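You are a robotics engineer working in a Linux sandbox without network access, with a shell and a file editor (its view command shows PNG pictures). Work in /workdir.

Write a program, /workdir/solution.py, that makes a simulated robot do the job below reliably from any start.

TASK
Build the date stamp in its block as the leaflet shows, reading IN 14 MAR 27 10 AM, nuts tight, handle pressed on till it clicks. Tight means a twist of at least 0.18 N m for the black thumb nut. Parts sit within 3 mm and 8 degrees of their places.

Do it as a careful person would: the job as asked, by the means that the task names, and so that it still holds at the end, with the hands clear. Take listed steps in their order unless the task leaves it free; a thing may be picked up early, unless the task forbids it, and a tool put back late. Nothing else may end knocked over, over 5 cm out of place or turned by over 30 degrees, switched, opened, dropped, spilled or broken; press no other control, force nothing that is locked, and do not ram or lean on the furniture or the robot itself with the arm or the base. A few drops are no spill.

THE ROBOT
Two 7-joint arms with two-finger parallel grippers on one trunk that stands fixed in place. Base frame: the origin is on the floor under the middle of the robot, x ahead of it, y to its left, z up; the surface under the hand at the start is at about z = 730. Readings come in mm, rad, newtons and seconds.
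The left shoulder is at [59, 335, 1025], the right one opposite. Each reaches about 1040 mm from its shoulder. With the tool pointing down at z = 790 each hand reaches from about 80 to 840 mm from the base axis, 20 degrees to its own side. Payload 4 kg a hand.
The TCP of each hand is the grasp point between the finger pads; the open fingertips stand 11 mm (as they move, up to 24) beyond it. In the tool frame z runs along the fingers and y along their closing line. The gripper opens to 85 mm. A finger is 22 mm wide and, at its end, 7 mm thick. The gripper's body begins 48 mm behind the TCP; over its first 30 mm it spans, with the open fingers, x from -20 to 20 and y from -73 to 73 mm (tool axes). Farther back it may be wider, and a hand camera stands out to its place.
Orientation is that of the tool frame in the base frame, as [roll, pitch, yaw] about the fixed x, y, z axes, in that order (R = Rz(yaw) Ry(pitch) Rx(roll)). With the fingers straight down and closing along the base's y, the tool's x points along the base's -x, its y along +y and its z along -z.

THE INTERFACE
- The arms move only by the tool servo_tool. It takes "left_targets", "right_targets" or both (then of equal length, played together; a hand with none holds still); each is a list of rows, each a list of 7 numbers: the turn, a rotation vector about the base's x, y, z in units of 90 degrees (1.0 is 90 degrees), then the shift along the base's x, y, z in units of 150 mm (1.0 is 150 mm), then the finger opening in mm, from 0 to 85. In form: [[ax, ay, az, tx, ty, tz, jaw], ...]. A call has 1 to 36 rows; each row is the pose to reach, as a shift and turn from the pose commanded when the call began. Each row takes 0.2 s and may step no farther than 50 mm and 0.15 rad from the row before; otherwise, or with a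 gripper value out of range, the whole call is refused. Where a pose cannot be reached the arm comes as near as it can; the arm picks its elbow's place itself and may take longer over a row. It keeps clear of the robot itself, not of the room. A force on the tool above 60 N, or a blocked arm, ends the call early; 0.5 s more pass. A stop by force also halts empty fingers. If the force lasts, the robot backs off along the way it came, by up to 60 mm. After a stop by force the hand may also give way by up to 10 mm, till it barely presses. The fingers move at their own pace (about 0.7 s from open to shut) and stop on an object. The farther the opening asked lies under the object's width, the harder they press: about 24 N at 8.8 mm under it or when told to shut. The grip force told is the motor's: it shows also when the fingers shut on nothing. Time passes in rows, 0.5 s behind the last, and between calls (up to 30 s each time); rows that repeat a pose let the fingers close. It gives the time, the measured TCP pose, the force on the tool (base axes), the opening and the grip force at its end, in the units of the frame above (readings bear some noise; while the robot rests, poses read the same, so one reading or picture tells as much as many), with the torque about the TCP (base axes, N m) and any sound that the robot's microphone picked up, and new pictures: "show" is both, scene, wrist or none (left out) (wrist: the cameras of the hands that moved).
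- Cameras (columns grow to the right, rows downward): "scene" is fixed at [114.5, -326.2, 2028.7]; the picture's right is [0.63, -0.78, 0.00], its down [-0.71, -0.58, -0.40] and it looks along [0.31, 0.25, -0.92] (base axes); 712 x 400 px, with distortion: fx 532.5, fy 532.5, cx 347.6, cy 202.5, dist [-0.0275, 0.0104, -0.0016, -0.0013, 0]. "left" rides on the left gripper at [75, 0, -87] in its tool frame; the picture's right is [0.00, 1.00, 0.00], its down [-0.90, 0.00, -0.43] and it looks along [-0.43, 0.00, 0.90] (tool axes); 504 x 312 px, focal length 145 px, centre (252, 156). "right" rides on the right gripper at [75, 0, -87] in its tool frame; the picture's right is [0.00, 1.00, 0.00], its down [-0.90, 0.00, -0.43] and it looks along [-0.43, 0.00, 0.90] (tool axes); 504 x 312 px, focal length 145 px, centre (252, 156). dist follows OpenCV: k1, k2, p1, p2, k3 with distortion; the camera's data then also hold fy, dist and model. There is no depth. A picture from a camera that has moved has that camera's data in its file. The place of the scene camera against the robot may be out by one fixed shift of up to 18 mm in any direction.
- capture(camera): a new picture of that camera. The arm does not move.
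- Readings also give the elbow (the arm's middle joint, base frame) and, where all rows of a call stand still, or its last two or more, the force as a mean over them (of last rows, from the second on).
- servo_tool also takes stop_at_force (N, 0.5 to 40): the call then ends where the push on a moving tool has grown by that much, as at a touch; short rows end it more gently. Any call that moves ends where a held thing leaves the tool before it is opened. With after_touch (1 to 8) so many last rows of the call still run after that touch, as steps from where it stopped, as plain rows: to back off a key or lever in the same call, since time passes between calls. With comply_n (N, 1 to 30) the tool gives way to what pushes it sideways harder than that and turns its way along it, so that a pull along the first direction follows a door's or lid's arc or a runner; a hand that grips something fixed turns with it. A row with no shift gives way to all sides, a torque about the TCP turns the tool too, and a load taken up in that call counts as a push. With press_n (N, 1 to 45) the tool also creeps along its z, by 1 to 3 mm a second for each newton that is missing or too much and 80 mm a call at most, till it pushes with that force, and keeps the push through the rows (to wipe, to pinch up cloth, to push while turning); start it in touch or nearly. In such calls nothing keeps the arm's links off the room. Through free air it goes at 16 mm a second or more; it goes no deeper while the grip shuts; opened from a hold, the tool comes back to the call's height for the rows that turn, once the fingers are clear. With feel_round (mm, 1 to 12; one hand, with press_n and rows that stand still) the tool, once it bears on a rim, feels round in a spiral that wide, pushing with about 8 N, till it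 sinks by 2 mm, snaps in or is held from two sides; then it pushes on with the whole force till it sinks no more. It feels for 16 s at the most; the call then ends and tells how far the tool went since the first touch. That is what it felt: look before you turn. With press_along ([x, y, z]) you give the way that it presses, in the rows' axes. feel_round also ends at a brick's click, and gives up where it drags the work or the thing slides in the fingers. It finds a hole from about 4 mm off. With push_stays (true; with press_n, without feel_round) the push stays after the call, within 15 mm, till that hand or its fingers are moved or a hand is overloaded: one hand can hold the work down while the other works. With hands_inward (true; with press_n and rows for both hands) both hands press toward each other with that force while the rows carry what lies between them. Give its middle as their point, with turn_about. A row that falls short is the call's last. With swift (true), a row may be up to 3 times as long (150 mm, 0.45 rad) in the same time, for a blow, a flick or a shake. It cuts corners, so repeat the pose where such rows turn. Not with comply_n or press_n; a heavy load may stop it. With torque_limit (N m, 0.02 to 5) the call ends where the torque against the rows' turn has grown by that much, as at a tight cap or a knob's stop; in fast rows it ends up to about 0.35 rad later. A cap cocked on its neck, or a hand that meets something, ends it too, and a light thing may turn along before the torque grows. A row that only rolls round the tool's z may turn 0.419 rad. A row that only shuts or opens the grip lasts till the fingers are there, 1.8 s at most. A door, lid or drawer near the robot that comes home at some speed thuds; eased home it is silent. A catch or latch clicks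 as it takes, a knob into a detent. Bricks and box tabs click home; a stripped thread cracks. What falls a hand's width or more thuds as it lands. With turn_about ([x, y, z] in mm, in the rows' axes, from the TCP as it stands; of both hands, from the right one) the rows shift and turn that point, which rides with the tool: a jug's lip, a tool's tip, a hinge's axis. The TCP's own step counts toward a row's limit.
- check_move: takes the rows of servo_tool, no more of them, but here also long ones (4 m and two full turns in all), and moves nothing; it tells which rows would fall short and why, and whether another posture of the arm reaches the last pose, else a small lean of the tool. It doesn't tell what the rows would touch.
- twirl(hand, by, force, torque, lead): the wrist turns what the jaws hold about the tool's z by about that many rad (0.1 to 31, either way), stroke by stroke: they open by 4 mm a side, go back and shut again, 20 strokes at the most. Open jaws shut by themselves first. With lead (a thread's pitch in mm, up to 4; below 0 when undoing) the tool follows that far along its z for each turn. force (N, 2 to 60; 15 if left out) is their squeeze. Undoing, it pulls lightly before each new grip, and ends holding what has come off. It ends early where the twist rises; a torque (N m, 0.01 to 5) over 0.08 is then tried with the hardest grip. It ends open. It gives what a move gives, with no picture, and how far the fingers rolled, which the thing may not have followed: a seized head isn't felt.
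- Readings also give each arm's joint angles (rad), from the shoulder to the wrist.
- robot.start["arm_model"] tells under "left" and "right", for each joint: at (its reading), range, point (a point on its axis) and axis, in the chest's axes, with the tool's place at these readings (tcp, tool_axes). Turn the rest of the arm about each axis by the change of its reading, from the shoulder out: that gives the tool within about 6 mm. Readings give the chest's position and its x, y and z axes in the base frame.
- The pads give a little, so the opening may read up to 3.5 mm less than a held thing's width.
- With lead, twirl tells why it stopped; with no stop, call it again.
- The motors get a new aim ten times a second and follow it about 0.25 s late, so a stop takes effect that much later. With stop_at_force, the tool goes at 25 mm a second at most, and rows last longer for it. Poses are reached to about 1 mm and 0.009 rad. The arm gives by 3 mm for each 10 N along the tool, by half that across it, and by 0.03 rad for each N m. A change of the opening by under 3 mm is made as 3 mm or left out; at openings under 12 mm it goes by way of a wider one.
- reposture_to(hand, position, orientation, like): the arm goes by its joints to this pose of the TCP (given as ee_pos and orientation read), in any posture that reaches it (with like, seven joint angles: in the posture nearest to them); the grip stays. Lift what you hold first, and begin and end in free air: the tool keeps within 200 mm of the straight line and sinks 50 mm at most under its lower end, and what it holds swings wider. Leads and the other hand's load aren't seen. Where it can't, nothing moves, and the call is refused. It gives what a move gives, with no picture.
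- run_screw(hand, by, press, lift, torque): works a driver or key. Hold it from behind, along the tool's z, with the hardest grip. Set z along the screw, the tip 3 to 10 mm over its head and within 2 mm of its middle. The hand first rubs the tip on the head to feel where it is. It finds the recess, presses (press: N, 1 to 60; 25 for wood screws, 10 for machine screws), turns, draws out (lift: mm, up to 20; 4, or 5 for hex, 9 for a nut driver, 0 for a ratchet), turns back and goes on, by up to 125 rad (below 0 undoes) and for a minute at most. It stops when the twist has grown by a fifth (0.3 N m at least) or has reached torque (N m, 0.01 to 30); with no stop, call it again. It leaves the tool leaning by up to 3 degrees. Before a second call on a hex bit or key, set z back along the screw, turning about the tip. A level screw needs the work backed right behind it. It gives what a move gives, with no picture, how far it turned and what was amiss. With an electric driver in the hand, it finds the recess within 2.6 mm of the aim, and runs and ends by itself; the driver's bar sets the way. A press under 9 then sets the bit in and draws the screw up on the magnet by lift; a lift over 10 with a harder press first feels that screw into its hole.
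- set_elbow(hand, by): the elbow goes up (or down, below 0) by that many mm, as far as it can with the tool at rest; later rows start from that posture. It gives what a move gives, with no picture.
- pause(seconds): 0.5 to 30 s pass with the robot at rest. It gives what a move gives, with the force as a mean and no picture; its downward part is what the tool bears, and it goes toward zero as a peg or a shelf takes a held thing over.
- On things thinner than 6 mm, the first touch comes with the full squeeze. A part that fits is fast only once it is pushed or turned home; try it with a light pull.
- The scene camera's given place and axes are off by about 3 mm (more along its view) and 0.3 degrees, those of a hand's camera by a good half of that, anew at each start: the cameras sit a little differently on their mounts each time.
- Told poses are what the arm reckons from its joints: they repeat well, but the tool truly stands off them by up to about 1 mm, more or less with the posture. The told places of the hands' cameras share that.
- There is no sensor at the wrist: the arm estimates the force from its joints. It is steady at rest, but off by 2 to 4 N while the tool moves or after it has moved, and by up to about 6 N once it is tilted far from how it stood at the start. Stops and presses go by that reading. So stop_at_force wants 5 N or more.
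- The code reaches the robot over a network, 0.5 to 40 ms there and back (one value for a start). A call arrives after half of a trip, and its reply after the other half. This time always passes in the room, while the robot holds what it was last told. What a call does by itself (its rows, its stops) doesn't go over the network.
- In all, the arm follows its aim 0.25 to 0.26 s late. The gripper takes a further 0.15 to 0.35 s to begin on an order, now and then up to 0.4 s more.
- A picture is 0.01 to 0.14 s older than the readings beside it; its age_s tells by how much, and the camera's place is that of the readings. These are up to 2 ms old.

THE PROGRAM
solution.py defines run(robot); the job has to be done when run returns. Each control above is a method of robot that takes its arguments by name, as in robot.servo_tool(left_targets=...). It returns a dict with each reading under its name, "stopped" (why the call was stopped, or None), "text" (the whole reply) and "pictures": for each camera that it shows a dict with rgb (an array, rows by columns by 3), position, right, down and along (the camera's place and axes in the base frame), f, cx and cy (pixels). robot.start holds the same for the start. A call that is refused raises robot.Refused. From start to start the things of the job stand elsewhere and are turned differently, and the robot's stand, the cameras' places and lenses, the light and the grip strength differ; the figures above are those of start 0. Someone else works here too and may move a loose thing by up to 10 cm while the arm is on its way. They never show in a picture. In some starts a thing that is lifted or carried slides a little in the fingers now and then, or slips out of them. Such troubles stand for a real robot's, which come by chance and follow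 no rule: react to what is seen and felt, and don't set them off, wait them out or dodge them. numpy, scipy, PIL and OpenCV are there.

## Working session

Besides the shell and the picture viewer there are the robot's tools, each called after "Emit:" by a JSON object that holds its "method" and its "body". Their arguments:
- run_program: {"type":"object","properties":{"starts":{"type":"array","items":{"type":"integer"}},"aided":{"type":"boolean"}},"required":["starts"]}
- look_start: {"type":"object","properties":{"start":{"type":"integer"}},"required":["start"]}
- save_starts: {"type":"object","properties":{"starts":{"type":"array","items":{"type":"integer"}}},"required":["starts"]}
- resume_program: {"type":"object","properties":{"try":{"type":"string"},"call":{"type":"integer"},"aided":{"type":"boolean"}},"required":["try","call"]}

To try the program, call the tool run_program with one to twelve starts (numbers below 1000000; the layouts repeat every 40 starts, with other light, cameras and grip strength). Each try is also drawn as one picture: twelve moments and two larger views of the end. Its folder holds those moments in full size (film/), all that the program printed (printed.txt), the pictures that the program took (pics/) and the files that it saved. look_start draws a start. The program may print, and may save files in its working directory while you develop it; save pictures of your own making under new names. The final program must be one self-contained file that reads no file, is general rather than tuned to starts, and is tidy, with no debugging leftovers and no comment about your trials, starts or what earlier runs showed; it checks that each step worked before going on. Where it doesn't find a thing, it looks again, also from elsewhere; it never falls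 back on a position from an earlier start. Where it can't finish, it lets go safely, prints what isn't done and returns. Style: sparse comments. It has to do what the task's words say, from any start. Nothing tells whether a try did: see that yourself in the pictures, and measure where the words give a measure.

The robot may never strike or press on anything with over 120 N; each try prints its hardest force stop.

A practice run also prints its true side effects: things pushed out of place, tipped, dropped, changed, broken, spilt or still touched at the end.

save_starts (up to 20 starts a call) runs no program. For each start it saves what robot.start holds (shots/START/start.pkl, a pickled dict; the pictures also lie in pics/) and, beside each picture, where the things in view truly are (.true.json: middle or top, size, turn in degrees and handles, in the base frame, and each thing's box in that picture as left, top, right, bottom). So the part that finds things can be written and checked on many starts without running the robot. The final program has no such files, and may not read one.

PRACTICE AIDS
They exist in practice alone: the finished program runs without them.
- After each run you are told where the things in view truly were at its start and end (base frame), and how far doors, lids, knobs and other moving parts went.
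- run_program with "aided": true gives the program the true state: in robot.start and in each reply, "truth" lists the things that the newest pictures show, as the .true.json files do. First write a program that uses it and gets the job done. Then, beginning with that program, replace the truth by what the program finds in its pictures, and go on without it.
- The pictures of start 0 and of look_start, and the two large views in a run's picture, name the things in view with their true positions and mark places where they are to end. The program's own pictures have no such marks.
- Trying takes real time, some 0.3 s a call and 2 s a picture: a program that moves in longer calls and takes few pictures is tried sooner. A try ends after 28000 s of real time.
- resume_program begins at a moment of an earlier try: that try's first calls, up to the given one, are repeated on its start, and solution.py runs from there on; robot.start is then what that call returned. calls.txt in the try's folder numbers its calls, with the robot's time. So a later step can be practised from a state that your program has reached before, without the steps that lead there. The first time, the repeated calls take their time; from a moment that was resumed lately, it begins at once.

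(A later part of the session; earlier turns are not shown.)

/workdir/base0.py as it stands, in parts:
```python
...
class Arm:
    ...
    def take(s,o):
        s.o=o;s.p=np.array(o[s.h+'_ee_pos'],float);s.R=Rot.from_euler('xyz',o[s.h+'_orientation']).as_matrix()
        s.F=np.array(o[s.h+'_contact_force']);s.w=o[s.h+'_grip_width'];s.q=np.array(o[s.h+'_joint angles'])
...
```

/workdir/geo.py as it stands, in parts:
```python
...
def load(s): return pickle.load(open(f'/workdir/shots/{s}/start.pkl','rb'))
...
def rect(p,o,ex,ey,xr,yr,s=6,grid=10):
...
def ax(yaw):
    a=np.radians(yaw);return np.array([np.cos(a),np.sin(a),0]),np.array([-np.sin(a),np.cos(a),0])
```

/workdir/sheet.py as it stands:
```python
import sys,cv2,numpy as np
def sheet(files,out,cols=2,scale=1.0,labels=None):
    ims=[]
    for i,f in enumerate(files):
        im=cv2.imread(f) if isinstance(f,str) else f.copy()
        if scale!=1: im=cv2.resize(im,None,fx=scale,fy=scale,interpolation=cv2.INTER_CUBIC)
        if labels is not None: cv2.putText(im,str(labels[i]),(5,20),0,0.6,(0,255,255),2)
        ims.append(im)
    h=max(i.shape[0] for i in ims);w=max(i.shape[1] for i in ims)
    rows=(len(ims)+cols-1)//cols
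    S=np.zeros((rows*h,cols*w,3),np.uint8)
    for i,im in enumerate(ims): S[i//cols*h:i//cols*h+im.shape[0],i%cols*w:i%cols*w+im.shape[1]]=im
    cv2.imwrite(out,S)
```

View /workdir/v/a.png

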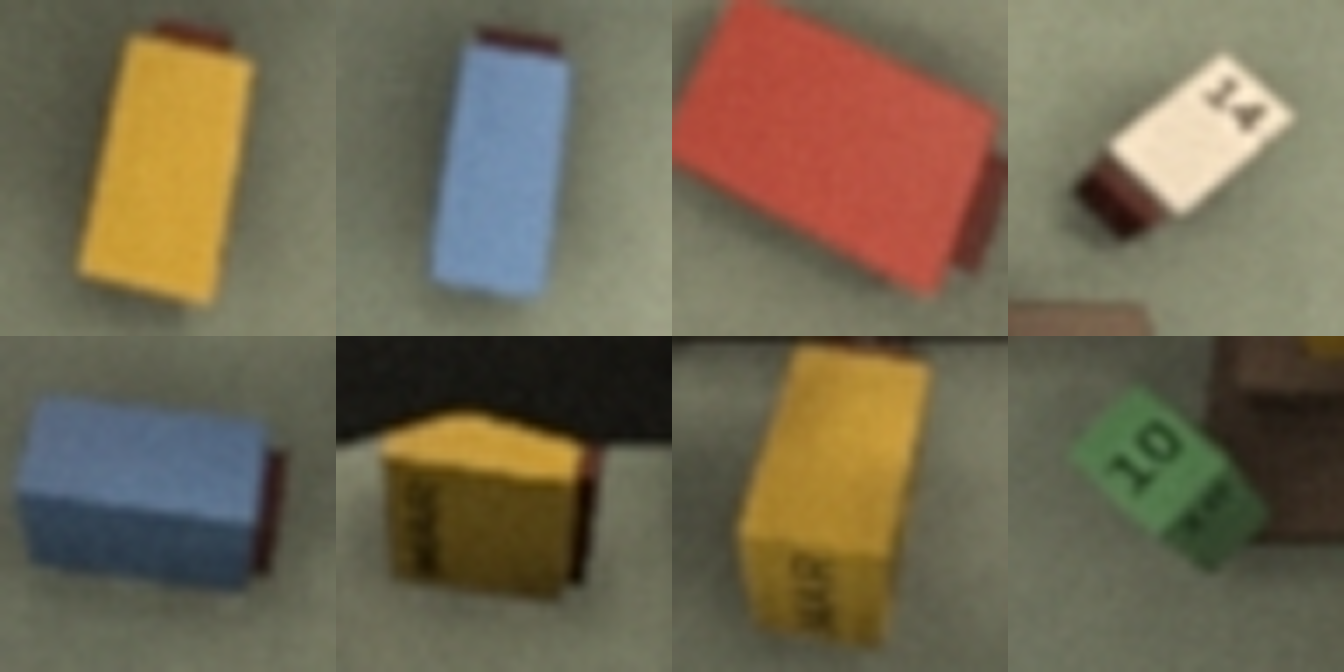

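```bash
cd /workdir; cat base0.py > solution.py; cat >> solution.py <<'E'
import time
def run(robot):
    A=Arm(robot,'right')
    cp=A.p.copy();cR=A.R.copy()
    def go(d,w=(0,0,0),n=1,hold=0,jaw=85,**kw):
        nonlocal cp,cR
        d=np.array(d,float);w=np.array(w,float)
        rows=[[*(w*k/n/(np.pi/2)),*(d*k/n/150),jaw] for k in range(1,n+1)];rows+=[rows[-1]]*hold
        o=robot.servo_tool(right_targets=[[float(x) for x in r] for r in rows],**kw);A.take(o)
        cp=cp+d;cR=Rot.from_rotvec(w).as_matrix()@cR
        print(d,'n',n,hold,'err',A.p-cp,np.degrees(Rot.from_matrix(A.R@cR.T).as_rotvec()),'F',A.F,'t',o['clock'],o['stopped'],'w',A.w,'z',A.p[2])
        return o
    go([0,0,-250],n=7)
    go([0,0,0]);go([0,0,0],hold=4)
    for i in range(3): go([30,20,0]);go([-30,-20,0])
    go([30,20,0],n=6);go([-30,-20,0],n=6,hold=3)
    for d in (0.2,0.2,0.2,0.2,-0.2,-0.2,-0.2,0.5,0.5,-0.5,-0.5,1,-1): go([0,d,0])
    for d in (0.2,0.2,0.2,-0.5,-0.5,1): go([d,0,0])
    for d in (0.2,0.2,0.2,-0.2,-0.2): go([0,0,0],w=(0,0,np.radians(d)))
    for jaw in (85,50,34,26,16,0):
        go([0,0,765-A.p[2]],n=2,jaw=jaw,hold=4)
        o=go([0,0,-30],n=15,jaw=jaw,stop_at_force=6)
        if jaw==85: print(o['text'])
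        cp=A.p.copy()
        go([0,0,0],jaw=jaw,hold=2)
        for i in range(4): go([0,0,0.7],jaw=jaw,hold=2)
    o=robot.check_move(right_targets=[[0,0,0,3,0,0,85]]);print(o)
    o=robot.check_move(right_targets=[[0,0,1,0,0,0.3,85]]);print(o['text'])
E
```

```text
(no output)
```

Emit:
{"method": "run_program", "body": {"starts": [0]}}

```text
start 0: the program ran to its end; ended at 87 s after 79 calls; force stops 0; side effects: none; picture: runs/006_start0/film.png
truly, at the start (base frame, mm): setting block middle [584.0, -51.0, 740.0], turned -82.0 degrees; stamp head middle [597.0, -292.0, 771.0], turned -67.0 degrees; red type slug middle [587.0, 320.0, 736.0], turned -154.0 degrees; yellow type slug middle [508.0, 245.0, 740.0], turned -63.0 degrees; blue type slug middle [504.0, 172.0, 738.0], turned -99.0 degrees; green type slug middle [545.0, 287.0, 753.0], turned -39.0 degrees; orange type slug middle [605.0, 165.0, 753.0], turned -18.0 degrees; clamp bar middle [652.0, -268.0, 756.0], turned -67.0 degrees; black thumb nut middle [517.0, -283.0, 744.0], turned 43.0 degrees; black thumb nut middle [687.0, -376.0, 736.0], turned 95.0 degrees; stamp handle middle [516.0, -385.0, 751.0], turned -157.0 degrees; yellow type slug middle [575.0, 262.0, 753.0], turned -90.0 degrees; orange type slug middle [575.0, 190.0, 753.0], turned -90.0 degrees; white type slug middle [639.0, 226.0, 753.0], turned -90.0 degrees; type case middle [607.0, 190.0, 739.0], turned -90.0 degrees; green type slug middle [639.0, 154.0, 753.0], turned -90.0 degrees
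truly, at the end (base frame, mm): setting block middle [584.0, -51.0, 740.0], turned -82.0 degrees; stamp head middle [597.0, -292.0, 771.0], turned -67.0 degrees; red type slug middle [587.0, 320.0, 736.0], turned -154.0 degrees; white type slug middle [695.0, 82.0, 738.0], turned -143.0 degrees; yellow type slug middle [508.0, 245.0, 740.0], turned -63.0 degrees; blue type slug middle [504.0, 172.0, 738.0], turned -99.0 degrees; green type slug middle [545.0, 287.0, 753.0], turned -39.0 degrees; orange type slug middle [605.0, 165.0, 753.0], turned -18.0 degrees; clamp bar middle [652.0, -268.0, 756.0], turned -67.0 degrees; black thumb nut middle [517.0, -283.0, 744.0], turned 43.0 degrees; black thumb nut middle [687.0, -376.0, 736.0], turned 95.0 degrees; stamp handle middle [516.0, -385.0, 751.0], turned -157.0 degrees; stamp board middle [592.0, -294.0, 738.0], turned -67.0 degrees; yellow type slug middle [575.0, 262.0, 753.0], turned -90.0 degrees; orange type slug middle [575.0, 190.0, 753.0], turned -90.0 degrees; white type slug middle [639.0, 226.0, 753.0], turned -90.0 degrees
1 -2.1 -0.1] t 67.4 None w 26.4 z 755.7
[0.  0.  0.7] n 1 2 err [0.5 0.  0.3] [ 0.06  0.   -0.21] F [ 0.4 -2.1 -0.1] t 68.5 None w 26.4 z 756.9
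[0.  0.  8.1] n 2 4 err [-0.2  0.2 -0.4] [ 0.06  0.   -0.21] F [-0.1 -1.4 -0.1] t 70.2 None w 16.4 z 764.3
[  0.   0. -30.] n 15 0 err [ 0.3  0.  19.3] [ 0.06  0.   -0.21] F [-0.5 -1.7  2. ] t 72.2 stopped in row 7 (right hand): the force on the tool changed by as much as was asked; the commanded pose now lies on the row's line, as far along as the tool got w 16.4 z 754.0
[0. 0. 0.] n 1 2 err [ 0.  -0.1  0. ] [ 0.06  0.   -0.21] F [-0.5 -1.8  1.6] t 73.3 None w 16.4 z 754.0
[0.  0.  0.7] n 1 2 err [-0.2 -0.1 -0.3] [ 0.06  0.   -0.21] F [-0.4 -1.8  1.4] t 74.4 None w 16.4 z 754.4
[0.  0.  0.7] n 1 2 err [-0.1 -0.3 -0. ] [ 0.06  0.   -0.21] F [ 0.2 -1.9  1.1] t 75.5 None w 16.4 z 755.4
[0.  0.  0.7] n 1 2 err [-0.2  0.   0.4] [ 0.06  0.   -0.21] F [ 0.5 -1.7  1.3] t 76.6 None w 16.4 z 756.5
[0.  0.  0.7] n 1 2 err [-0.2  0.1 -0.3] [ 0.06  0.   -0.21] F [ 0.4 -1.7  1.3] t 77.7 None w 16.4 z 756.5
[0.  0.  8.5] n 2 4 err [-0.5  0.   0.2] [ 0.06  0.   -0.21] F [ 0.6  0.1 -0.1] t 79.4 None w 0.0 z 765.5
[  0.   0. -30.] n 15 0 err [-0.2 -0.2 18.6] [ 0.06  0.   -0.21] F [ 1.4 -1.3  2.5] t 81.5 stopped in row 8 (right hand): the force on the tool changed by as much as was asked; the commanded pose now lies on the row's line, as far along as the tool got w 0.0 z 753.9
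[0. 0. 0.] n 1 2 err [0.1 0.  0. ] [ 0.06  0.   -0.21] F [ 1.4 -1.3  1.9] t 82.5 None w 0.0 z 753.9
[0.  0.  0.7] n 1 2 err [0.4 0.  0.2] [ 0.06  0.   -0.21] F [ 1.6 -1.2  2.3] t 83.7 None w 0.0 z 754.8
[0.  0.  0.7] n 1 2 err [ 0.3  0.  -0.6] [ 0.06  0.   -0.21] F [ 1.5 -1.2  2.3] t 84.8 None w 0.0 z 754.7
[0.  0.  0.7] n 1 2 err [ 0.2 -0.1 -0.2] [ 0.06  0.   -0.21] F [ 1.6 -1.1  2.2] t 85.8 None w 0.0 z 755.8
[0.  0.  0.7] n 1 2 err [0.3 0.2 0.2] [ 0.06  0.   -0.21] F [ 1.6 -0.6  1.9] t 87.0 None w 0.0 z 756.9
{'stopped': None, 'text': 'right hand would fall short: row 1 (row 1: joint 4 at its end (1 is at the shoulder); short by 104.0 mm and 0.0 rad; no clear posture reaches the last pose from here; it does with the tool turned by [0.0, -0.524, 0.0] rad about the base axes)', 'right hand would fall short': 'row 1 (row 1: joint 4 at its end (1 is at the shoulder); short by 104.0 mm and 0.0 rad; no clear posture reaches the last pose from here; it does with the tool turned by [0.0, -0.524, 0.0] rad about the base axes)', 'pictures': {}}
every row is in reach
```

```bash
cd /workdir; cat runs/006*/printed.txt | cut -c1-700
```

```text
[   0.    0. -250.] n 7 0 err [-0.3  0.7 -0.7] [ 0.    0.11 -0.  ] F [ 0.  -1.8  1.7] t 1.9 None w 85.2 z 821.6
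[0. 0. 0.] n 1 0 err [-0.3  0.4 -0.2] [0. 0. 0.] F [ 0.  -1.8  1.5] t 2.6 None w 85.2 z 822.1
[0. 0. 0.] n 1 4 err [-0.3  0.4 -0.1] [0. 0. 0.] F [ 0.  -1.8  1.4] t 4.1 None w 85.2 z 822.2
[30. 20.  0.] n 1 0 err [-1.  -0.1  0. ] [0.01 0.17 0.06] F [0.4 1.2 0.3] t 4.8 None w 85.2 z 822.3
[-30. -20.   0.] n 1 0 err [-0.3  0.7  0.2] [ 0.13 -0.17 -0.01] F [1.5 1.4 0.7] t 5.5 None w 85.2 z 822.5
[30. 20.  0.] n 1 0 err [-0.3  0.2 -0.2] [0.06 0.   0.06] F [0. 1. 1.] t 6.4 None w 85.2 z 822.1
[-30. -20.   0.] n 1 0 err [-0.3 -0.2 -0.1] [ 0.13 -0.23 -0.01] F [2.2 0.4 0.7] t 7.1 None w 85.2 z 822.2
[30. 20.  0.] n 1 0 err [-0.5  0.3 -0.5] [ 0.01  0.06 -0.07] F [ 1.9  1.2 -0.1] t 7.8 None w 85.2 z 821.8
[-30. -20.   0.] n 1 0 err [-0.3  0.3  0.4] [ 0.13 -0.11 -0.01] F [ 1.2 -0.9  0.6] t 8.6 None w 85.2 z 822.7
[30. 20.  0.] n 6 0 err [-0.3 -0.4 -0.5] [-0.    0.   -0.01] F [ 0.9 -0.3  0.3] t 10.3 None w 85.2 z 821.8
[-30. -20.   0.] n 6 3 err [ 0.5 -0.1 -0.1] [-0.    0.   -0.01] F [ 2.3  0.1 -0.2] t 12.6 None w 85.2 z 822.2
[0.  0.2 0. ] n 1 0 err [ 0.4 -0.3 -0.2] [-0.    0.   -0.01] F [ 2.3  0.  -0.1] t 13.3 None w 85.2 z 822.1
[0.  0.2 0. ] n 1 0 err [ 0.4 -0.5 -0.2] [-0.    0.   -0.01] F [ 2.4  0.1 -0.1] t 14.0 None w 85.2 z 822.1
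[0.  0.2 0. ] n 1 0 err [-0.5  0.4 -0.1] [-0.    0.   -0.01] F [ 2.5  0.2 -0.2] t 14.7 None w 85.2 z 822.2
[0.  0.2 0. ] n 1 0 err [-0.4  0.1  0. ] [-0.    0.   -0.01] F [ 2.5  0.3 -0.2] t 15.4 None w 85.2 z 822.3
[ 0.  -0.2  0. ] n 1 0 err [-0.4  0.3 -0.1] [-0.    0.   -0.01] F [ 2.5  0.2 -0.3] t 16.1 None w 85.2 z 822.2
[ 0.  -0.2  0. ] n 1 0 err [-0.4  0.5 -0.1] [-0.    0.   -0.01] F [ 2.5  0.2 -0.2] t 16.9 None w 85.2 z 822.2
[ 0.  -0.2  0. ] n 1 0 err [ 0.2 -0.2 -0.1] [-0.    0.   -0.01] F [ 2.5 -0.2 -0.1] t 17.6 None w 85.2 z 822.2
[0.  0.5 0. ] n 1 0 err [-0.4  0.1  0.1] [-0.    0.   -0.01] F [ 2.9 -0.2  0.1] t 18.2 None w 85.2 z 822.4
[0.  0.5 0. ] n 1 0 err [-0.3 -0.4  0.2] [-0.    0.   -0.01] F [ 2.8 -0.3  0.1] t 18.9 None w 85.2 z 822.5
[ 0.  -0.5  0. ] n 1 0 err [-0.3  0.1  0.2] [-0.    0.   -0.01] F [ 2.9 -0.1  0.2] t 19.6 None w 85.2 z 822.5
[ 0.  -0.5  0. ] n 1 0 err [-0.3  0.6  0.2] [-0.    0.   -0.01] F [ 2.9 -0.3  0.1] t 20.4 None w 85.2 z 822.5
[0. 1. 0.] n 1 0 err [-0.3 -0.4  0.2] [-0.    0.   -0.01] F [ 2.9 -0.2  0.2] t 21.1 None w 85.2 z 822.5
[ 0. -1.  0.] n 1 0 err [-0.3  0.6  0.2] [-0.    0.   -0.01] F [ 2.8 -0.2  0.2] t 21.8 None w 85.2 z 822.5
[0.2 0.  0. ] n 1 0 err [ 0.4 -0.2  0.1] [-0.    0.   -0.01] F [ 2.2 -0.7  0.4] t 22.5 None w 85.2 z 822.4
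[0.2 0.  0. ] n 1 0 err [ 0.1 -0.2  0. ] [-0.    0.   -0.01] F [ 2.2 -0.6  0.4] t 23.2 None w 85.2 z 822.3
[0.2 0.  0. ] n 1 0 err [-0.1 -0.2  0. ] [-0.    0.   -0.01] F [ 2.3 -0.7  0.3] t 23.9 None w 85.2 z 822.3
[-0.5  0.   0. ] n 1 0 err [ 0.4 -0.2  0. ] [-0.    0.   -0.01] F [ 2.3 -0.7  0.4] t 24.6 None w 85.2 z 822.3
[-0.5  0.   0. ] n 1 0 err [ 0.   0.7 -0.1] [-0.    0.   -0.01] F [ 1.9 -0.7  0.8] t 25.3 None w 85.2 z 822.2
[1. 0. 0.] n 1 0 err [-0.3 -0.1  0.1] [-0.    0.   -0.01] F [ 2.2 -0.8  1.2] t 26.0 None w 85.2 z 822.4
[0. 0. 0.] n 1 0 err [-0.4  0.  -0.1] [-0.   -0.   -0.21] F [ 2.2 -0.7  1.2] t 26.7 None w 85.2 z 822.2
[0. 0. 0.] n 1 0 err [-0.3  0.   0. ] [0.06 0.   0.12] F [ 1.8 -0.8  1.5] t 27.4 None w 85.2 z 822.3
[0. 0. 0.] n 1 0 err [-0.4  0.  -0.1] [ 0.06  0.   -0.08] F [ 1.8 -0.7  1.5] t 28.1 None w 85.2 z 822.2
[0. 0. 0.] n 1 0 err [-0.4  0.  -0.1] [0.06 0.   0.12] F [ 1.8 -0.8  1.6] t 28.8 None w 85.2 z 822.2
[0. 0. 0.] n 1 0 err [-0.4 -0.1 -0.2] [ 0.06  0.   -0.21] F [ 1.8 -0.6  1.6] t 29.6 None w 85.2 z 822.1
[  0.    0.  -57.1] n 2 4 err [-0.3 -0.2  0. ] [ 0.06  0.   -0.21] F [0.2 0.2 0.5] t 31.3 None w 85.2 z 765.2
[  0.   0. -30.] n 15 0 err [-0.6  0.1  5.5] [ 0.06  0.   -0.21] F [-0.2  0.3  2.6] t 34.7 stopped in row 15 (right hand): the force on the tool changed by as much as was asked; the commanded pose now lies on the row's line, as far along as the tool got w 85.2 z 740.7
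clock: 34.7
left_ee_pos: [493.0, 227.3, 975.3]
left_orientation: [-3.14, 0.0, 3.142]
left_contact_force: [0.4, -0.2, 0.4]
left_moment: [0.06, 0.04, 0.0]
left_grip_width: 85.2
left_finger_force: 0.1
left_joint angles: [-0.271, 0.497, -0.761, 1.59, 0.36, 1.199, 2.581]
left_elbow: [247.9, 388.8, 1397.0]
right_ee_pos: [429.9, -163.8, 740.7]
right_orientation: [-3.142, 0.0, 3.141]
right_contact_force: [-0.2, 0.3, 2.6]
right_moment: [-0.05, 0.09, 0.16]
right_grip_width: 85.2
right_finger_force: 0.1
right_joint angles: [0.119, 0.789, -0.438, 1.99, 0.668, 0.508, 2.101]
right_elbow: [354.9, -301.1, 1323.1]
right joints allow a turn about the tool's z of: [6.283, -1.396]
chest position: [0.1, 0.0, 1024.7]
chest axes: [[1.0, 0.0, 0.0], [0.0, 1.0, 0.0], [0.0, 0.0, 1.0]]
stopped in row 15 (right hand): the force on the tool changed by as much as was asked; the commanded pose now lies on the row's line, as far along as the tool got
[0. 0. 0.] n 1 2 err [ 0.2 -0.1  0. ] [ 0.06  0.   -0.21] F [0.2 0.2 2.2] t 35.8 None w 85.2 z 740.7
[0.  0.  0.7] n 1 2 err [ 0.2 -0.1 -0.7] [ 0.06  0.   -0.21] F [0.2 0.2 2.2] t 36.9 None w 85.2 z 740.7
[0.  0.  0.7] n 1 2 err [ 0.2  0.1 -0.3] [ 0.06  0.   -0.21] F [-0.3  1.   1.8] t 38.0 None w 85.2 z 741.8
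[0.  0.  0.7] n 1 2 err [ 0.2  0.2 -0.2] [ 0.06  0.   -0.21] F [-0.3  0.2  2.3] t 39.1 None w 85.2 z 742.6
[0.  0.  0.7] n 1 2 err [ 0.2 -0.1  0.2] [ 0.06  0.   -0.21] F [-0.7  0.8  1.8] t 40.2 None w 85.2 z 743.7
[ 0.   0.  21.3] n 2 4 err [ 0.  -0.2 -0.2] [ 0.06  0.   -0.21] F [ 1.7 -0.1  1.4] t 41.9 None w 50.4 z 764.6
[  0.   0. -30.] n 15 0 err [ 0.2  0.6 15.8] [ 0.06  0.   -0.21] F [ 1.2 -0.7  2.7] t 44.3 stopped in row 10 (right hand): the force on the tool changed by as much as was asked; the commanded pose now lies on the row's line, as far along as the tool got w 50.4 z 750.6
[0. 0. 0.] n 1 2 err [ 0.1 -0.3  0. ] [ 0.06  0.   -0.21] F [ 1.1 -1.   2. ] t 45.4 None w 50.4 z 750.6
[0.  0.  0.7] n 1 2 err [ 0.1 -0.5  0.6] [ 0.06  0.   -0.21] F [ 1.2 -1.6  1.8] t 46.5 None w 50.4 z 751.9
[0.  0.  0.7] n 1 2 err [ 0.  -0.5 -0.2] [ 0.06  0.   -0.21] F [ 1.2 -1.6  1.7] t 47.6 None w 50.4 z 751.8
[0.  0.  0.7] n 1 2 err [ 0.2 -0.4  0.1] [ 0.06  0.   -0.21] F [ 0.7 -1.7  1.6] t 48.7 None w 50.4 z 752.8
[0.  0.  0.7] n 1 2 err [ 0.1 -0.2  0.5] [ 0.06  0.   -0.21] F [ 0.5 -1.9  1.8] t 49.8 None w 50.4 z 753.9
[ 0.   0.  11.1] n 2 4 err [ 0.2 -0.6  0.2] [ 0.06  0.   -0.21] F [ 0.2 -1.1  1.4] t 51.5 None w 34.5 z 764.7
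[  0.   0. -30.] n 15 0 err [ 0.6 -0.3 18.6] [ 0.06  0.   -0.21] F [ 0.9 -0.2  3.8] t 53.7 stopped in row 8 (right hand): the force on the tool changed by as much as was asked; the commanded pose now lies on the row's line, as far along as the tool got w 34.5 z 753.1
[0. 0. 0.] n 1 2 err [0.1 0.  0. ] [ 0.06  0.   -0.21] F [ 1.  -0.2  3.3] t 54.8 None w 34.5 z 753.1
[0.  0.  0.7] n 1 2 err [ 0.2 -0.1  0.3] [ 0.06  0.   -0.21] F [ 1.4 -0.2  2.4] t 55.9 None w 34.5 z 754.1
[0.  0.  0.7] n 1 2 err [ 0.2 -0.1 -0.5] [ 0.06  0.   -0.21] F [ 1.4 -0.1  2.5] t 57.0 None w 34.5 z 754.0
[0.  0.  0.7] n 1 2 err [ 0.1 -0.2 -0. ] [ 0.06  0.   -0.21] F [1.8 0.4 1.6] t 58.1 None w 34.5 z 755.2
[0.  0.  0.7] n 1 2 err [ 0.2 -0.1  0.1] [ 0.06  0.   -0.21] F [ 1.8 -0.1  1.4] t 59.2 None w 34.5 z 756.0
[0. 0. 9.] n 2 4 err [-0.2  0.  -0. ] [ 0.06  0.   -0.21] F [ 0.3 -0.6  1.7] t 60.9 None w 26.4 z 764.9
[  0.   0. -30.] n 15 0 err [-0.2 -0.4 18.9] [ 0.06  0.   -0.21] F [ 0.  -1.8  1.1] t 63.0 stopped in row 8 (right hand): the force on the tool changed by as much as was asked; the commanded pose now lies on the row's line, as far along as the tool got w 26.4 z 753.8
[0. 0. 0.] n 1 2 err [ 0.  -0.1  0. ] [ 0.06  0.   -0.21] F [ 0.  -1.8  0.4] t 64.1 None w 26.4 z 753.8
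[0.  0.  0.7] n 1 2 err [0.1 0.3 0.4] [ 0.06  0.   -0.21] F [-0.3 -2.   0. ] t 65.2 None w 26.4 z 754.9
[0.  0.  0.7] n 1 2 err [ 0.1  0.3 -0.4] [ 0.06  0.   -0.21] F [-0.4 -2.   0.1] t 66.3 None w 26.4 z 754.8
[0.  0.  0.7] n 1 2 err [ 0.1 -0.1 -0.2] [ 0.06  0.   -0.21] F [ 0.1 -2.1 -0.1] t 67.4 None w 26.4 z 755.7
[0.  0.  0.7] n 1 2 err [0.5 0.  0.3] [ 0.06  0.   -0.21] F [ 0.4 -2.1 -0.1] t 68.5 None w 26.4 z 756.9
[0.  0.  8.1] n 2 4 err [-0.2  0.2 -0.4] [ 0.06  0.   -0.21] F [-0.1 -1.4 -0.1] t 70.2 None w 16.4 z 764.3
[  0.   0. -30.] n 15 0 err [ 0.3  0.  19.3] [ 0.06  0.   -0.21] F [-0.5 -1.7  2. ] t 72.2 stopped in row 7 (right hand): the force on the tool changed by as much as was asked; the commanded pose now lies on the row's line, as far along as the tool got w 16.4 z 754.0
[0. 0. 0.] n 1 2 err [ 0.  -0.1  0. ] [ 0.06  0.   -0.21] F [-0.5 -1.8  1.6] t 73.3 None w 16.4 z 754.0
[0.  0.  0.7] n 1 2 err [-0.2 -0.1 -0.3] [ 0.06  0.   -0.21] F [-0.4 -1.8  1.4] t 74.4 None w 16.4 z 754.4
[0.  0.  0.7] n 1 2 err [-0.1 -0.3 -0. ] [ 0.06  0.   -0.21] F [ 0.2 -1.9  1.1] t 75.5 None w 16.4 z 755.4
[0.  0.  0.7] n 1 2 err [-0.2  0.   0.4] [ 0.06  0.   -0.21] F [ 0.5 -1.7  1.3] t 76.6 None w 16.4 z 756.5
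[0.  0.  0.7] n 1 2 err [-0.2  0.1 -0.3] [ 0.06  0.   -0.21] F [ 0.4 -1.7  1.3] t 77.7 None w 16.4 z 756.5
[0.  0.  8.5] n 2 4 err [-0.5  0.   0.2] [ 0.06  0.   -0.21] F [ 0.6  0.1 -0.1] t 79.4 None w 0.0 z 765.5
[  0.   0. -30.] n 15 0 err [-0.2 -0.2 18.6] [ 0.06  0.   -0.21] F [ 1.4 -1.3  2.5] t 81.5 stopped in row 8 (right hand): the force on the tool changed by as much as was asked; the commanded pose now lies on the row's line, as far along as the tool got w 0.0 z 753.9
[0. 0. 0.] n 1 2 err [0.1 0.  0. ] [ 0.06  0.   -0.21] F [ 1.4 -1.3  1.9] t 82.5 None w 0.0 z 753.9
[0.  0.  0.7] n 1 2 err [0.4 0.  0.2] [ 0.06  0.   -0.21] F [ 1.6 -1.2  2.3] t 83.7 None w 0.0 z 754.8
[0.  0.  0.7] n 1 2 err [ 0.3  0.  -0.6] [ 0.06  0.   -0.21] F [ 1.5 -1.2  2.3] t 84.8 None w 0.0 z 754.7
[0.  0.  0.7] n 1 2 err [ 0.2 -0.1 -0.2] [ 0.06  0.   -0.21] F [ 1.6 -1.1  2.2] t 85.8 None w 0.0 z 755.8
[0.  0.  0.7] n 1 2 err [0.3 0.2 0.2] [ 0.06  0.   -0.21] F [ 1.6 -0.6  1.9] t 87.0 None w 0.0 z 756.9
{'stopped': None, 'text': 'right hand would fall short: row 1 (row 1: joint 4 at its end (1 is at the shoulder); short by 104.0 mm and 0.0 rad; no clear posture reaches the last pose from here; it does with the tool turned by [0.0, -0.524, 0.0] rad about the base axes)', 'right hand would fall short': 'row 1 (row 1: joint 4 at its end (1 is at the shoulder); short by 104.0 mm and 0.0 rad; no clear posture reaches the last pose from here; it does with the tool turned by [0.0, -0.524, 0.0] rad about the base axes)', 'pictures': {}}
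every row is in reach
```

```bash
cd /workdir
python3 - <<'E'
from geo import *
from sheet import sheet
P=pickle.load(open('runs/005_start0/pics.pkl','rb'))
ex,ey=ax(-82)
ims=[rect(P[k],[584,-51,750],ex,ey,(-100,100),(-58,58),5) for k in ('blk_top',)]
ex,ey=ax(-157)
a=np.radians(76);u=ex*np.sin(a)+np.array([0,0,np.cos(a)])
im=[rect(P['hdl_top'],[516,-385,751],s*ex*np.sin(a)+np.array([0,0,np.cos(a)]),ey,(-48,48),(-25,25),10,5) for s in (-1,)]
sheet(ims+im,'v/a.png',1)
E
```

```text
(no output)
```

View /workdir/v/a.png

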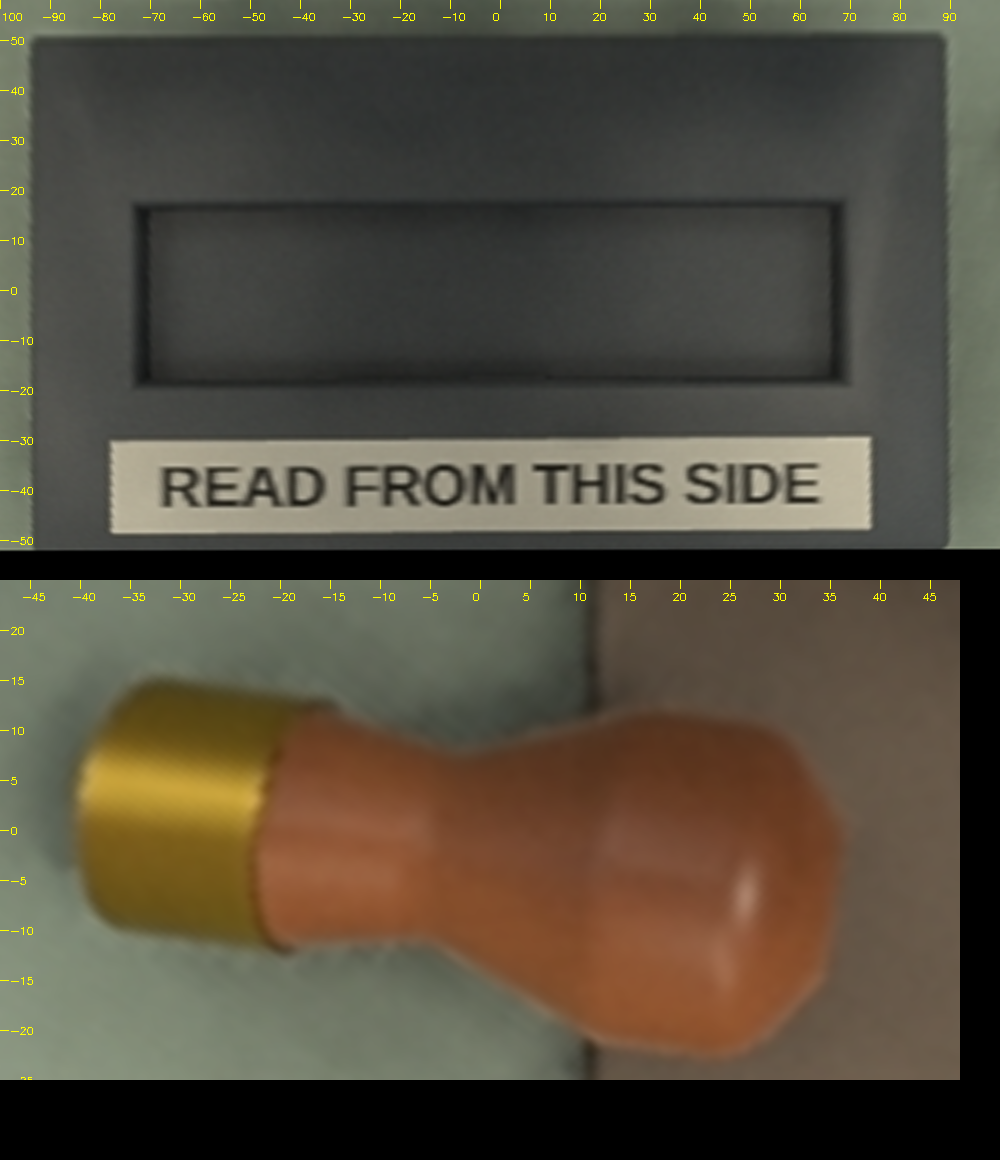

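```bash
cd /workdir; cat > base1.py <<'E'
import numpy as np, cv2, pickle
from scipy.spatial.transform import Rotation as Rot
np.set_printoptions(precision=1,suppress=True,linewidth=160)
DOWN=np.diag([-1.,1.,-1.])
CAM=np.array([75.,0,-87]);Z=np.array([0,0,1.])
def rz(d): return Rot.from_euler('z',d,degrees=True).as_matrix()
def ry(d): return Rot.from_euler('y',d,degrees=True).as_matrix()
def rx(d): return Rot.from_euler('x',d,degrees=True).as_matrix()
def tip(w): return 24.1-57.15+np.sqrt(57.15**2-((w-12.5)/2)**2)
def tool(yaw,lean=0): return rz(yaw)@ry(-lean)@DOWN
PICS={}
class Arm:
    def __init__(s,robot,hand):
        s.r=robot;s.h=hand;s.take(robot.start);s.jaw=min(85,robot.start[hand+'_grip_width'])
        if robot.start[hand+'_finger_force']>5: s.jaw=0
    def take(s,o):
        s.o=o;s.p=np.array(o[s.h+'_ee_pos'],float);s.R=Rot.from_euler('xyz',o[s.h+'_orientation']).as_matrix()
        s.F=np.array(o[s.h+'_contact_force']);s.w=o[s.h+'_grip_width'];s.q=np.array(o[s.h+'_joint angles'])
    def say(s,t):
        o=s.o;x=[l for l in o['text'].split('\n') if not l.startswith(('left','right','chest','clock'))]
        print(t,'t',o['clock'],s.p,'F',s.F,'M',np.array(o[s.h+'_moment'])*100,'w',s.w,o[s.h+'_finger_force'],'q7',s.q[6],[a[:260] for a in x])
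    def move(s,p=None,R=None,jaw=None,step=40,rstep=0.13,hold=0,**kw):
        p=s.p if p is None else np.array(p,float);R=s.R if R is None else R
        if jaw is not None: s.jaw=jaw
        while True:
            d=p-s.p;w=Rot.from_matrix(R@s.R.T).as_rotvec()
            n=max(1,int(np.ceil(max(np.linalg.norm(d)/step,np.linalg.norm(w)/rstep))))
            m=min(n,36-hold)
            rows=[[*(w*k/n/(np.pi/2)),*(d*k/n/150),s.jaw] for k in range(1,m+1)]
            rows+=[rows[-1]]*hold
            o=s.r.servo_tool(**{s.h+'_targets':[[float(x) for x in r] for r in rows]},**kw);s.take(o)
            if m==n or o['stopped']: return o
    def still(s,n=1,jaw=None,**kw):
        if jaw is not None: s.jaw=jaw
        o=s.r.servo_tool(**{s.h+'_targets':[[0,0,0,0,0,0,s.jaw]]*n},**kw);s.take(o);return o
    def over(s,p,R,z=850,jaw=None):
        if s.p[2]<z: s.move([s.p[0],s.p[1],z])
        s.move([p[0],p[1],max(z,p[2])],R,jaw);s.move(p,R)
    def shot(s,name):
        o=s.r.capture(camera=s.h);PICS[name]=dict(o['pictures'][s.h],p=s.p,R=s.R,w=s.w);pickle.dump(PICS,open('pics.pkl','wb'))
SLOT=dict(red=-44.9,white=-28.7,yellow=-8.6,blue=11.6,green=27.7,orange=43.9)
E
cat base1.py > solution.py; cat >> solution.py <<'E'
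def run(robot):
    L=Arm(robot,'left');A=Arm(robot,'right')
    B=np.array([584,-51,0.]);ex=rz(-82)[:,0]
    A.over([597,-292,754+tip(34)],tool(-67),jaw=50);A.still(jaw=0);A.say('grip head');A.shot('head0')
    A.move(A.p+[0,0,30]);A.still(4);A.say('lifted');A.shot('head1')
    A.over(B+[0,0,761+tip(34)],tool(-82),z=815);A.say('over');A.shot('head2')
    A.move(A.p-[0,0,14],step=2,stop_at_force=6);A.say('down')
    A.still(press_n=8,feel_round=3);A.say('feel')
    A.still(jaw=50);A.shot('head3');A.over([450,-300,900],tool(-20))
    for name,c,yaw in (('green',[545,287],-39),('orange',[605,165],-18)):
        L.over([*c,759+tip(16)],tool(yaw+180 if False else yaw),jaw=34);L.still(jaw=8);L.say('grip');L.shot(name+'0')
        L.move(L.p+[0,0,60])
        L.o=robot.reposture_to(hand='left',position=list(B+ex*SLOT[name]+[0,0,850]),orientation=list(Rot.from_matrix(tool(-82)).as_euler('xyz')));L.take(L.o);L.say('repost')
        L.move(B+ex*SLOT[name]+[0,0,761+21+2+tip(16)],tool(-82));L.say('over');L.shot(name+'1')
        L.move(L.p-[0,0,10],step=1.5,stop_at_force=5);L.say('down');L.shot(name+'2')
        L.still(press_n=5,feel_round=2);L.say('feel');L.shot(name+'3')
        L.still(jaw=30);L.move(L.p+[0,0,30]);L.shot(name+'4')
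        L.o=robot.reposture_to(hand='left',position=[560,150,880],orientation=list(Rot.from_matrix(tool(0)).as_euler('xyz')));L.take(L.o)
E
cat > show.py <<'E'
import sys,pickle,glob
from sheet import *
def last(): return sorted(glob.glob('/workdir/runs/[0-9]*'))[-1]
if __name__=='__main__':
    P=pickle.load(open(last()+'/pics.pkl','rb'))
    ks=sys.argv[1].split(',') if len(sys.argv)>1 and sys.argv[1] else list(P)
    b=eval(sys.argv[2]) if len(sys.argv)>2 else (100,240,172,332)
    s=float(sys.argv[3]) if len(sys.argv)>3 else 2.4
    sheet([P[k]['rgb'][b[0]:b[1],b[2]:b[3]][::-1,::-1,::-1].copy() for k in ks],'v/a.png',int(sys.argv[4]) if len(sys.argv)>4 else 4,s,ks)
E
```

```text
(no output)
```

Emit:
{"method": "run_program", "body": {"starts": [0]}}

```text
start 0: the program ran to its end; ended at 115 s after 50 calls; force stops 0; side effects: none; picture: runs/007_start0/film.png
truly, at the start (base frame, mm): setting block middle [584.0, -51.0, 740.0], turned -82.0 degrees; stamp head middle [597.0, -292.0, 771.0], turned -67.0 degrees; red type slug middle [587.0, 320.0, 736.0], turned -154.0 degrees; yellow type slug middle [508.0, 245.0, 740.0], turned -63.0 degrees; blue type slug middle [504.0, 172.0, 738.0], turned -99.0 degrees; green type slug middle [545.0, 287.0, 753.0], turned -39.0 degrees; orange type slug middle [605.0, 165.0, 753.0], turned -18.0 degrees; clamp bar middle [652.0, -268.0, 756.0], turned -67.0 degrees; black thumb nut middle [517.0, -283.0, 744.0], turned 43.0 degrees; black thumb nut middle [687.0, -376.0, 736.0], turned 95.0 degrees; stamp handle middle [516.0, -385.0, 751.0], turned -157.0 degrees; yellow type slug middle [575.0, 262.0, 753.0], turned -90.0 degrees; orange type slug middle [575.0, 190.0, 753.0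], turned -90.0 degrees; white type slug middle [639.0, 226.0, 753.0], turned -90.0 degrees; type case middle [607.0, 190.0, 739.0], turned -90.0 degrees; green type slug middle [639.0, 154.0, 753.0], turned -90.0 degrees
truly, at the end (base frame, mm): setting block middle [584.0, -50.0, 740.0], turned -82.0 degrees; stamp head middle [582.0, -63.0, 774.0], turned -88.0 degrees; white type slug middle [710.0, 80.0, 738.0], turned -161.0 degrees; blue type slug middle [504.0, 172.0, 738.0], turned -99.0 degrees; green type slug middle [529.0, 87.0, 738.0], turned 176.0 degrees; orange type slug middle [626.0, 125.0, 753.0], turned -10.0 degrees; clamp bar middle [652.0, -268.0, 756.0], turned -67.0 degrees; black thumb nut middle [517.0, -283.0, 744.0], turned 43.0 degrees; black thumb nut middle [687.0, -376.0, 736.0], turned 95.0 degrees; stamp handle middle [513.0, -380.0, 751.0], turned 156.0 degrees; orange type slug middle [595.0, 139.0, 756.0], turned -82.0 degrees; yellow type slug middle [583.0, 217.0, 753.0], turned -82.0 degrees; type case middle [625.0, 150.0, 739.0], turned -82.0 degrees; green type slug middle [662.0, 119.0, 753.0], turned -82.0 degrees; stamp board middle [592.0, -294.0, 738.0], turned -67.0 degrees; stamp leaflet middle [849.0, 12.0, 863.0], turned -91.0 degrees
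grip head t 4.5 [ 596.5 -291.8  777.3] F [ 1.8 -0.4  2.3] M [-10.  22.  15.] w 34.1 23.7 q7 1.662 []
lifted t 6.5 [ 596.5 -291.6  807.3] F [ 1.3  1.2 -4. ] M [-21.  38. -12.] w 34.1 24.5 q7 1.67 []
over t 10.2 [584.5 -50.6 784.9] F [ 1.3  0.5 -3.9] M [-17.  26.   3.] w 34.1 24.1 q7 1.063 []
down t 12.2 [585.  -50.8 775.3] F [ 2.  -0.7 -0.8] M [-5. 32. 10.] w 34.1 24.4 q7 1.072 ["stopped in row 7 (right hand): the force on the tool changed by as much as was asked; the commanded pose now lies on the row's line, as far along as the tool got"]
feel t 29.4 [583.8 -50.9 774. ] F [ 4.7 -3.5  7. ] M [-7. 48. 70.] w 34.5 23.9 q7 1.049 ['the right tool went since the first touch: [-0.9, -0.2, -1.2]']
grip t 39.2 [544.7 287.  783.1] F [ 0.4 -0.7  0.4] M [23.  5.  3.] w 16.0 19.2 q7 2.951 []
repost t 56.4 [587.8 -78.7 849.9] F [ 0.6 -0.2 -0.7] M [18.  4. -6.] w 16.0 18.9 q7 -2.339 []
over t 57.3 [588.1 -78.8 807.9] F [ 0.4 -0.1  0.1] M [15.  7.  0.] w 16.0 19.1 q7 -2.344 []
down t 59.2 [587.7 -78.1 798.4] F [ 0.  -0.5  0.6] M [20.  1. -1.] w 16.0 19.4 q7 -2.342 []
feel t 76.7 [586.7 -76.7 789.1] F [ 1.5 -0.3 -0.2] M [ 5. 18. -7.] w 16.0 19.5 q7 -2.32 ['the left tool went since the first touch: [-1.3, 1.5, 0.0]', 'stopped in row 1 (left hand): it sank and bears again, or is held from two sides; the commanded pose is now the measured one']
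grip t 86.3 [604.  164.6 783.6] F [ 0.6  0.8 -0.1] M [-15.  -1.  -2.] w 8.8 0.1 q7 -2.381 []
repost t 89.5 [589.9 -95.  850.9] F [ 1.   0.8 -0.6] M [-17.  18.  -7.] w 8.8 0.0 q7 -2.155 []
over t 90.4 [590.7 -94.3 807.6] F [ 0.1 -0.4  0.8] M [ 3. -5. -5.] w 8.8 0.1 q7 -2.131 []
down t 92.3 [590.1 -94.5 797.4] F [-0.2 -0.7  0.4] M [16. -8. -4.] w 8.8 0.1 q7 -2.128 []
feel t 109.8 [591.9 -92.9 791. ] F [-0.8  0.4  6.2] M [-11.   9.   1.] w 8.8 0.4 q7 -2.131 ['the left tool went since the first touch: [1.3, 0.8, 0.3]']
```

```bash
cd /workdir; head -c 2500 runs/007*/printed.txt; python3 show.py head1,head2,head3,green0,green1,green2,green3,green4,orange1,orange2,orange3,orange4
```

```text
grip head t 4.5 [ 596.5 -291.8  777.3] F [ 1.8 -0.4  2.3] M [-10.  22.  15.] w 34.1 23.7 q7 1.662 []
lifted t 6.5 [ 596.5 -291.6  807.3] F [ 1.3  1.2 -4. ] M [-21.  38. -12.] w 34.1 24.5 q7 1.67 []
over t 10.2 [584.5 -50.6 784.9] F [ 1.3  0.5 -3.9] M [-17.  26.   3.] w 34.1 24.1 q7 1.063 []
down t 12.2 [585.  -50.8 775.3] F [ 2.  -0.7 -0.8] M [-5. 32. 10.] w 34.1 24.4 q7 1.072 ["stopped in row 7 (right hand): the force on the tool changed by as much as was asked; the commanded pose now lies on the row's line, as far along as the tool got"]
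feel t 29.4 [583.8 -50.9 774. ] F [ 4.7 -3.5  7. ] M [-7. 48. 70.] w 34.5 23.9 q7 1.049 ['the right tool went since the first touch: [-0.9, -0.2, -1.2]']
grip t 39.2 [544.7 287.  783.1] F [ 0.4 -0.7  0.4] M [23.  5.  3.] w 16.0 19.2 q7 2.951 []
repost t 56.4 [587.8 -78.7 849.9] F [ 0.6 -0.2 -0.7] M [18.  4. -6.] w 16.0 18.9 q7 -2.339 []
over t 57.3 [588.1 -78.8 807.9] F [ 0.4 -0.1  0.1] M [15.  7.  0.] w 16.0 19.1 q7 -2.344 []
down t 59.2 [587.7 -78.1 798.4] F [ 0.  -0.5  0.6] M [20.  1. -1.] w 16.0 19.4 q7 -2.342 []
feel t 76.7 [586.7 -76.7 789.1] F [ 1.5 -0.3 -0.2] M [ 5. 18. -7.] w 16.0 19.5 q7 -2.32 ['the left tool went since the first touch: [-1.3, 1.5, 0.0]', 'stopped in row 1 (left hand): it sank and bears again, or is held from two sides; the commanded pose is now the measured one']
grip t 86.3 [604.  164.6 783.6] F [ 0.6  0.8 -0.1] M [-15.  -1.  -2.] w 8.8 0.1 q7 -2.381 []
repost t 89.5 [589.9 -95.  850.9] F [ 1.   0.8 -0.6] M [-17.  18.  -7.] w 8.8 0.0 q7 -2.155 []
over t 90.4 [590.7 -94.3 807.6] F [ 0.1 -0.4  0.8] M [ 3. -5. -5.] w 8.8 0.1 q7 -2.131 []
down t 92.3 [590.1 -94.5 797.4] F [-0.2 -0.7  0.4] M [16. -8. -4.] w 8.8 0.1 q7 -2.128 []
feel t 109.8 [591.9 -92.9 791. ] F [-0.8  0.4  6.2] M [-11.   9.   1.] w 8.8 0.4 q7 -2.131 ['the left tool went since the first touch: [1.3, 0.8, 0.3]']
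```

View /workdir/v/a.png

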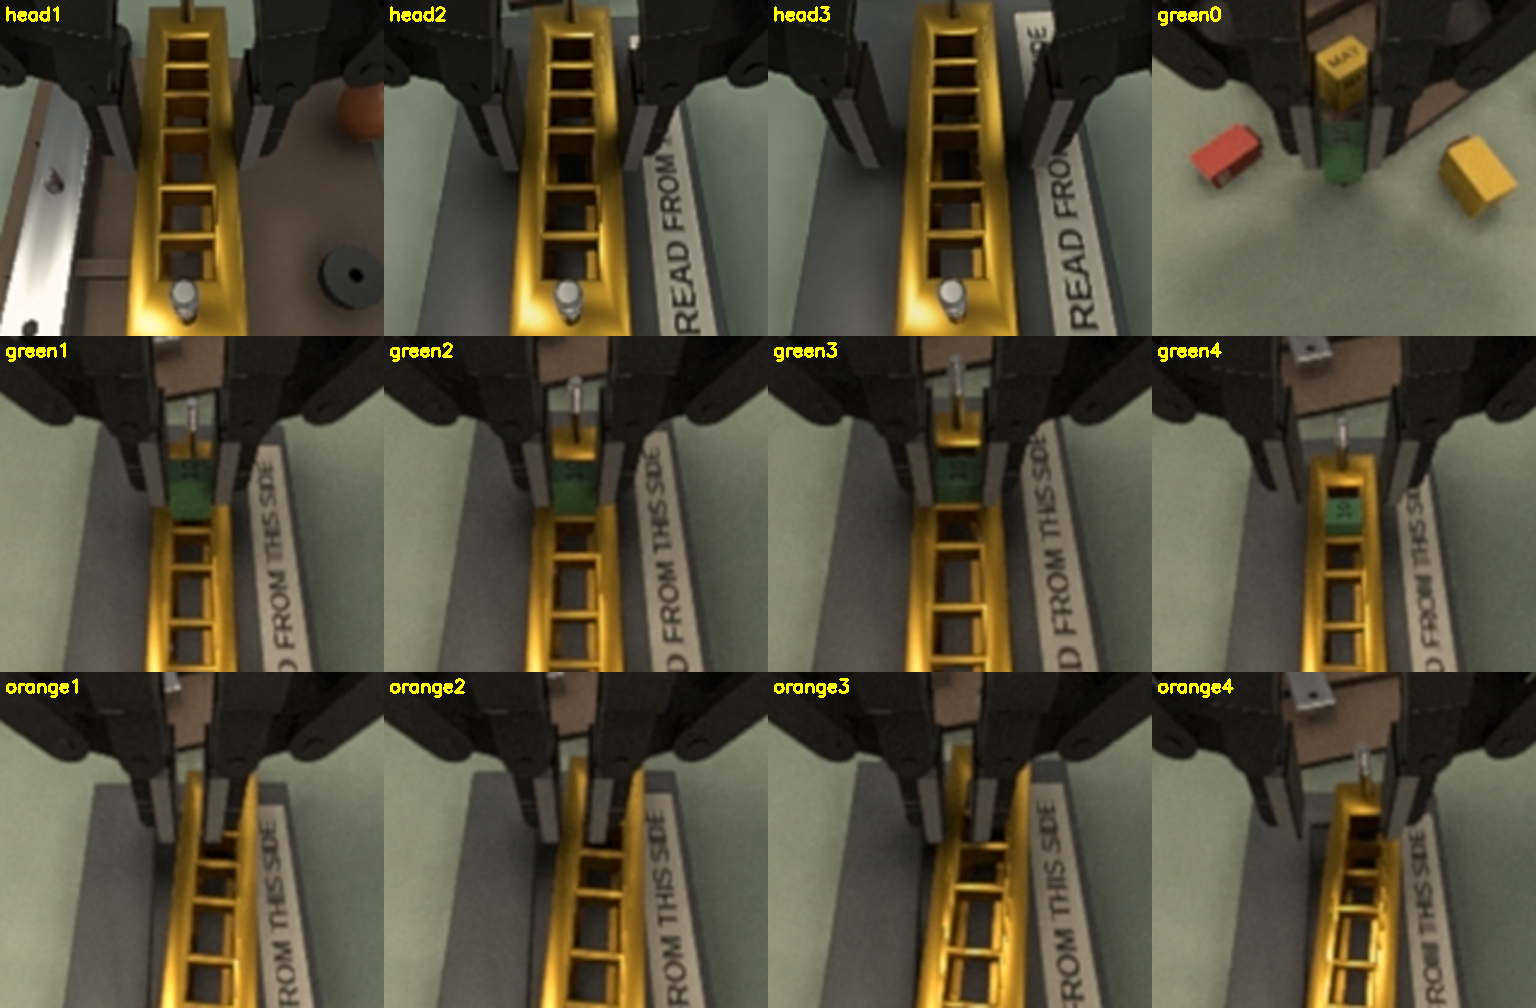

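```bash
cd /workdir; ls runs/007*/film; python3 -c "
import cv2
im=cv2.imread('runs/007_start0/film.png');print(im.shape)
cv2.imwrite('v/a.png',cv2.resize(im,None,fx=1300/im.shape[1],fy=1300/im.shape[1],interpolation=cv2.INTER_AREA))"; sed -n 30,40p runs/007*/calls.txt
```

```text
00_0s.png
01_5s.png
02_12s.png
03_29s.png
04_34s.png
05_40s.png
06_56s.png
07_77s.png
08_83s.png
09_89s.png
10_110s.png
11_115s.png
(1000, 1280, 3)
30 76.7 s capture
31 78.0 s servo_tool
32 78.8 s servo_tool
33 78.8 s capture
34 83.0 s reposture_to
35 84.0 s servo_tool
36 85.0 s servo_tool
37 86.3 s servo_tool
38 86.3 s capture
39 87.2 s servo_tool
40 89.5 s reposture_to
```

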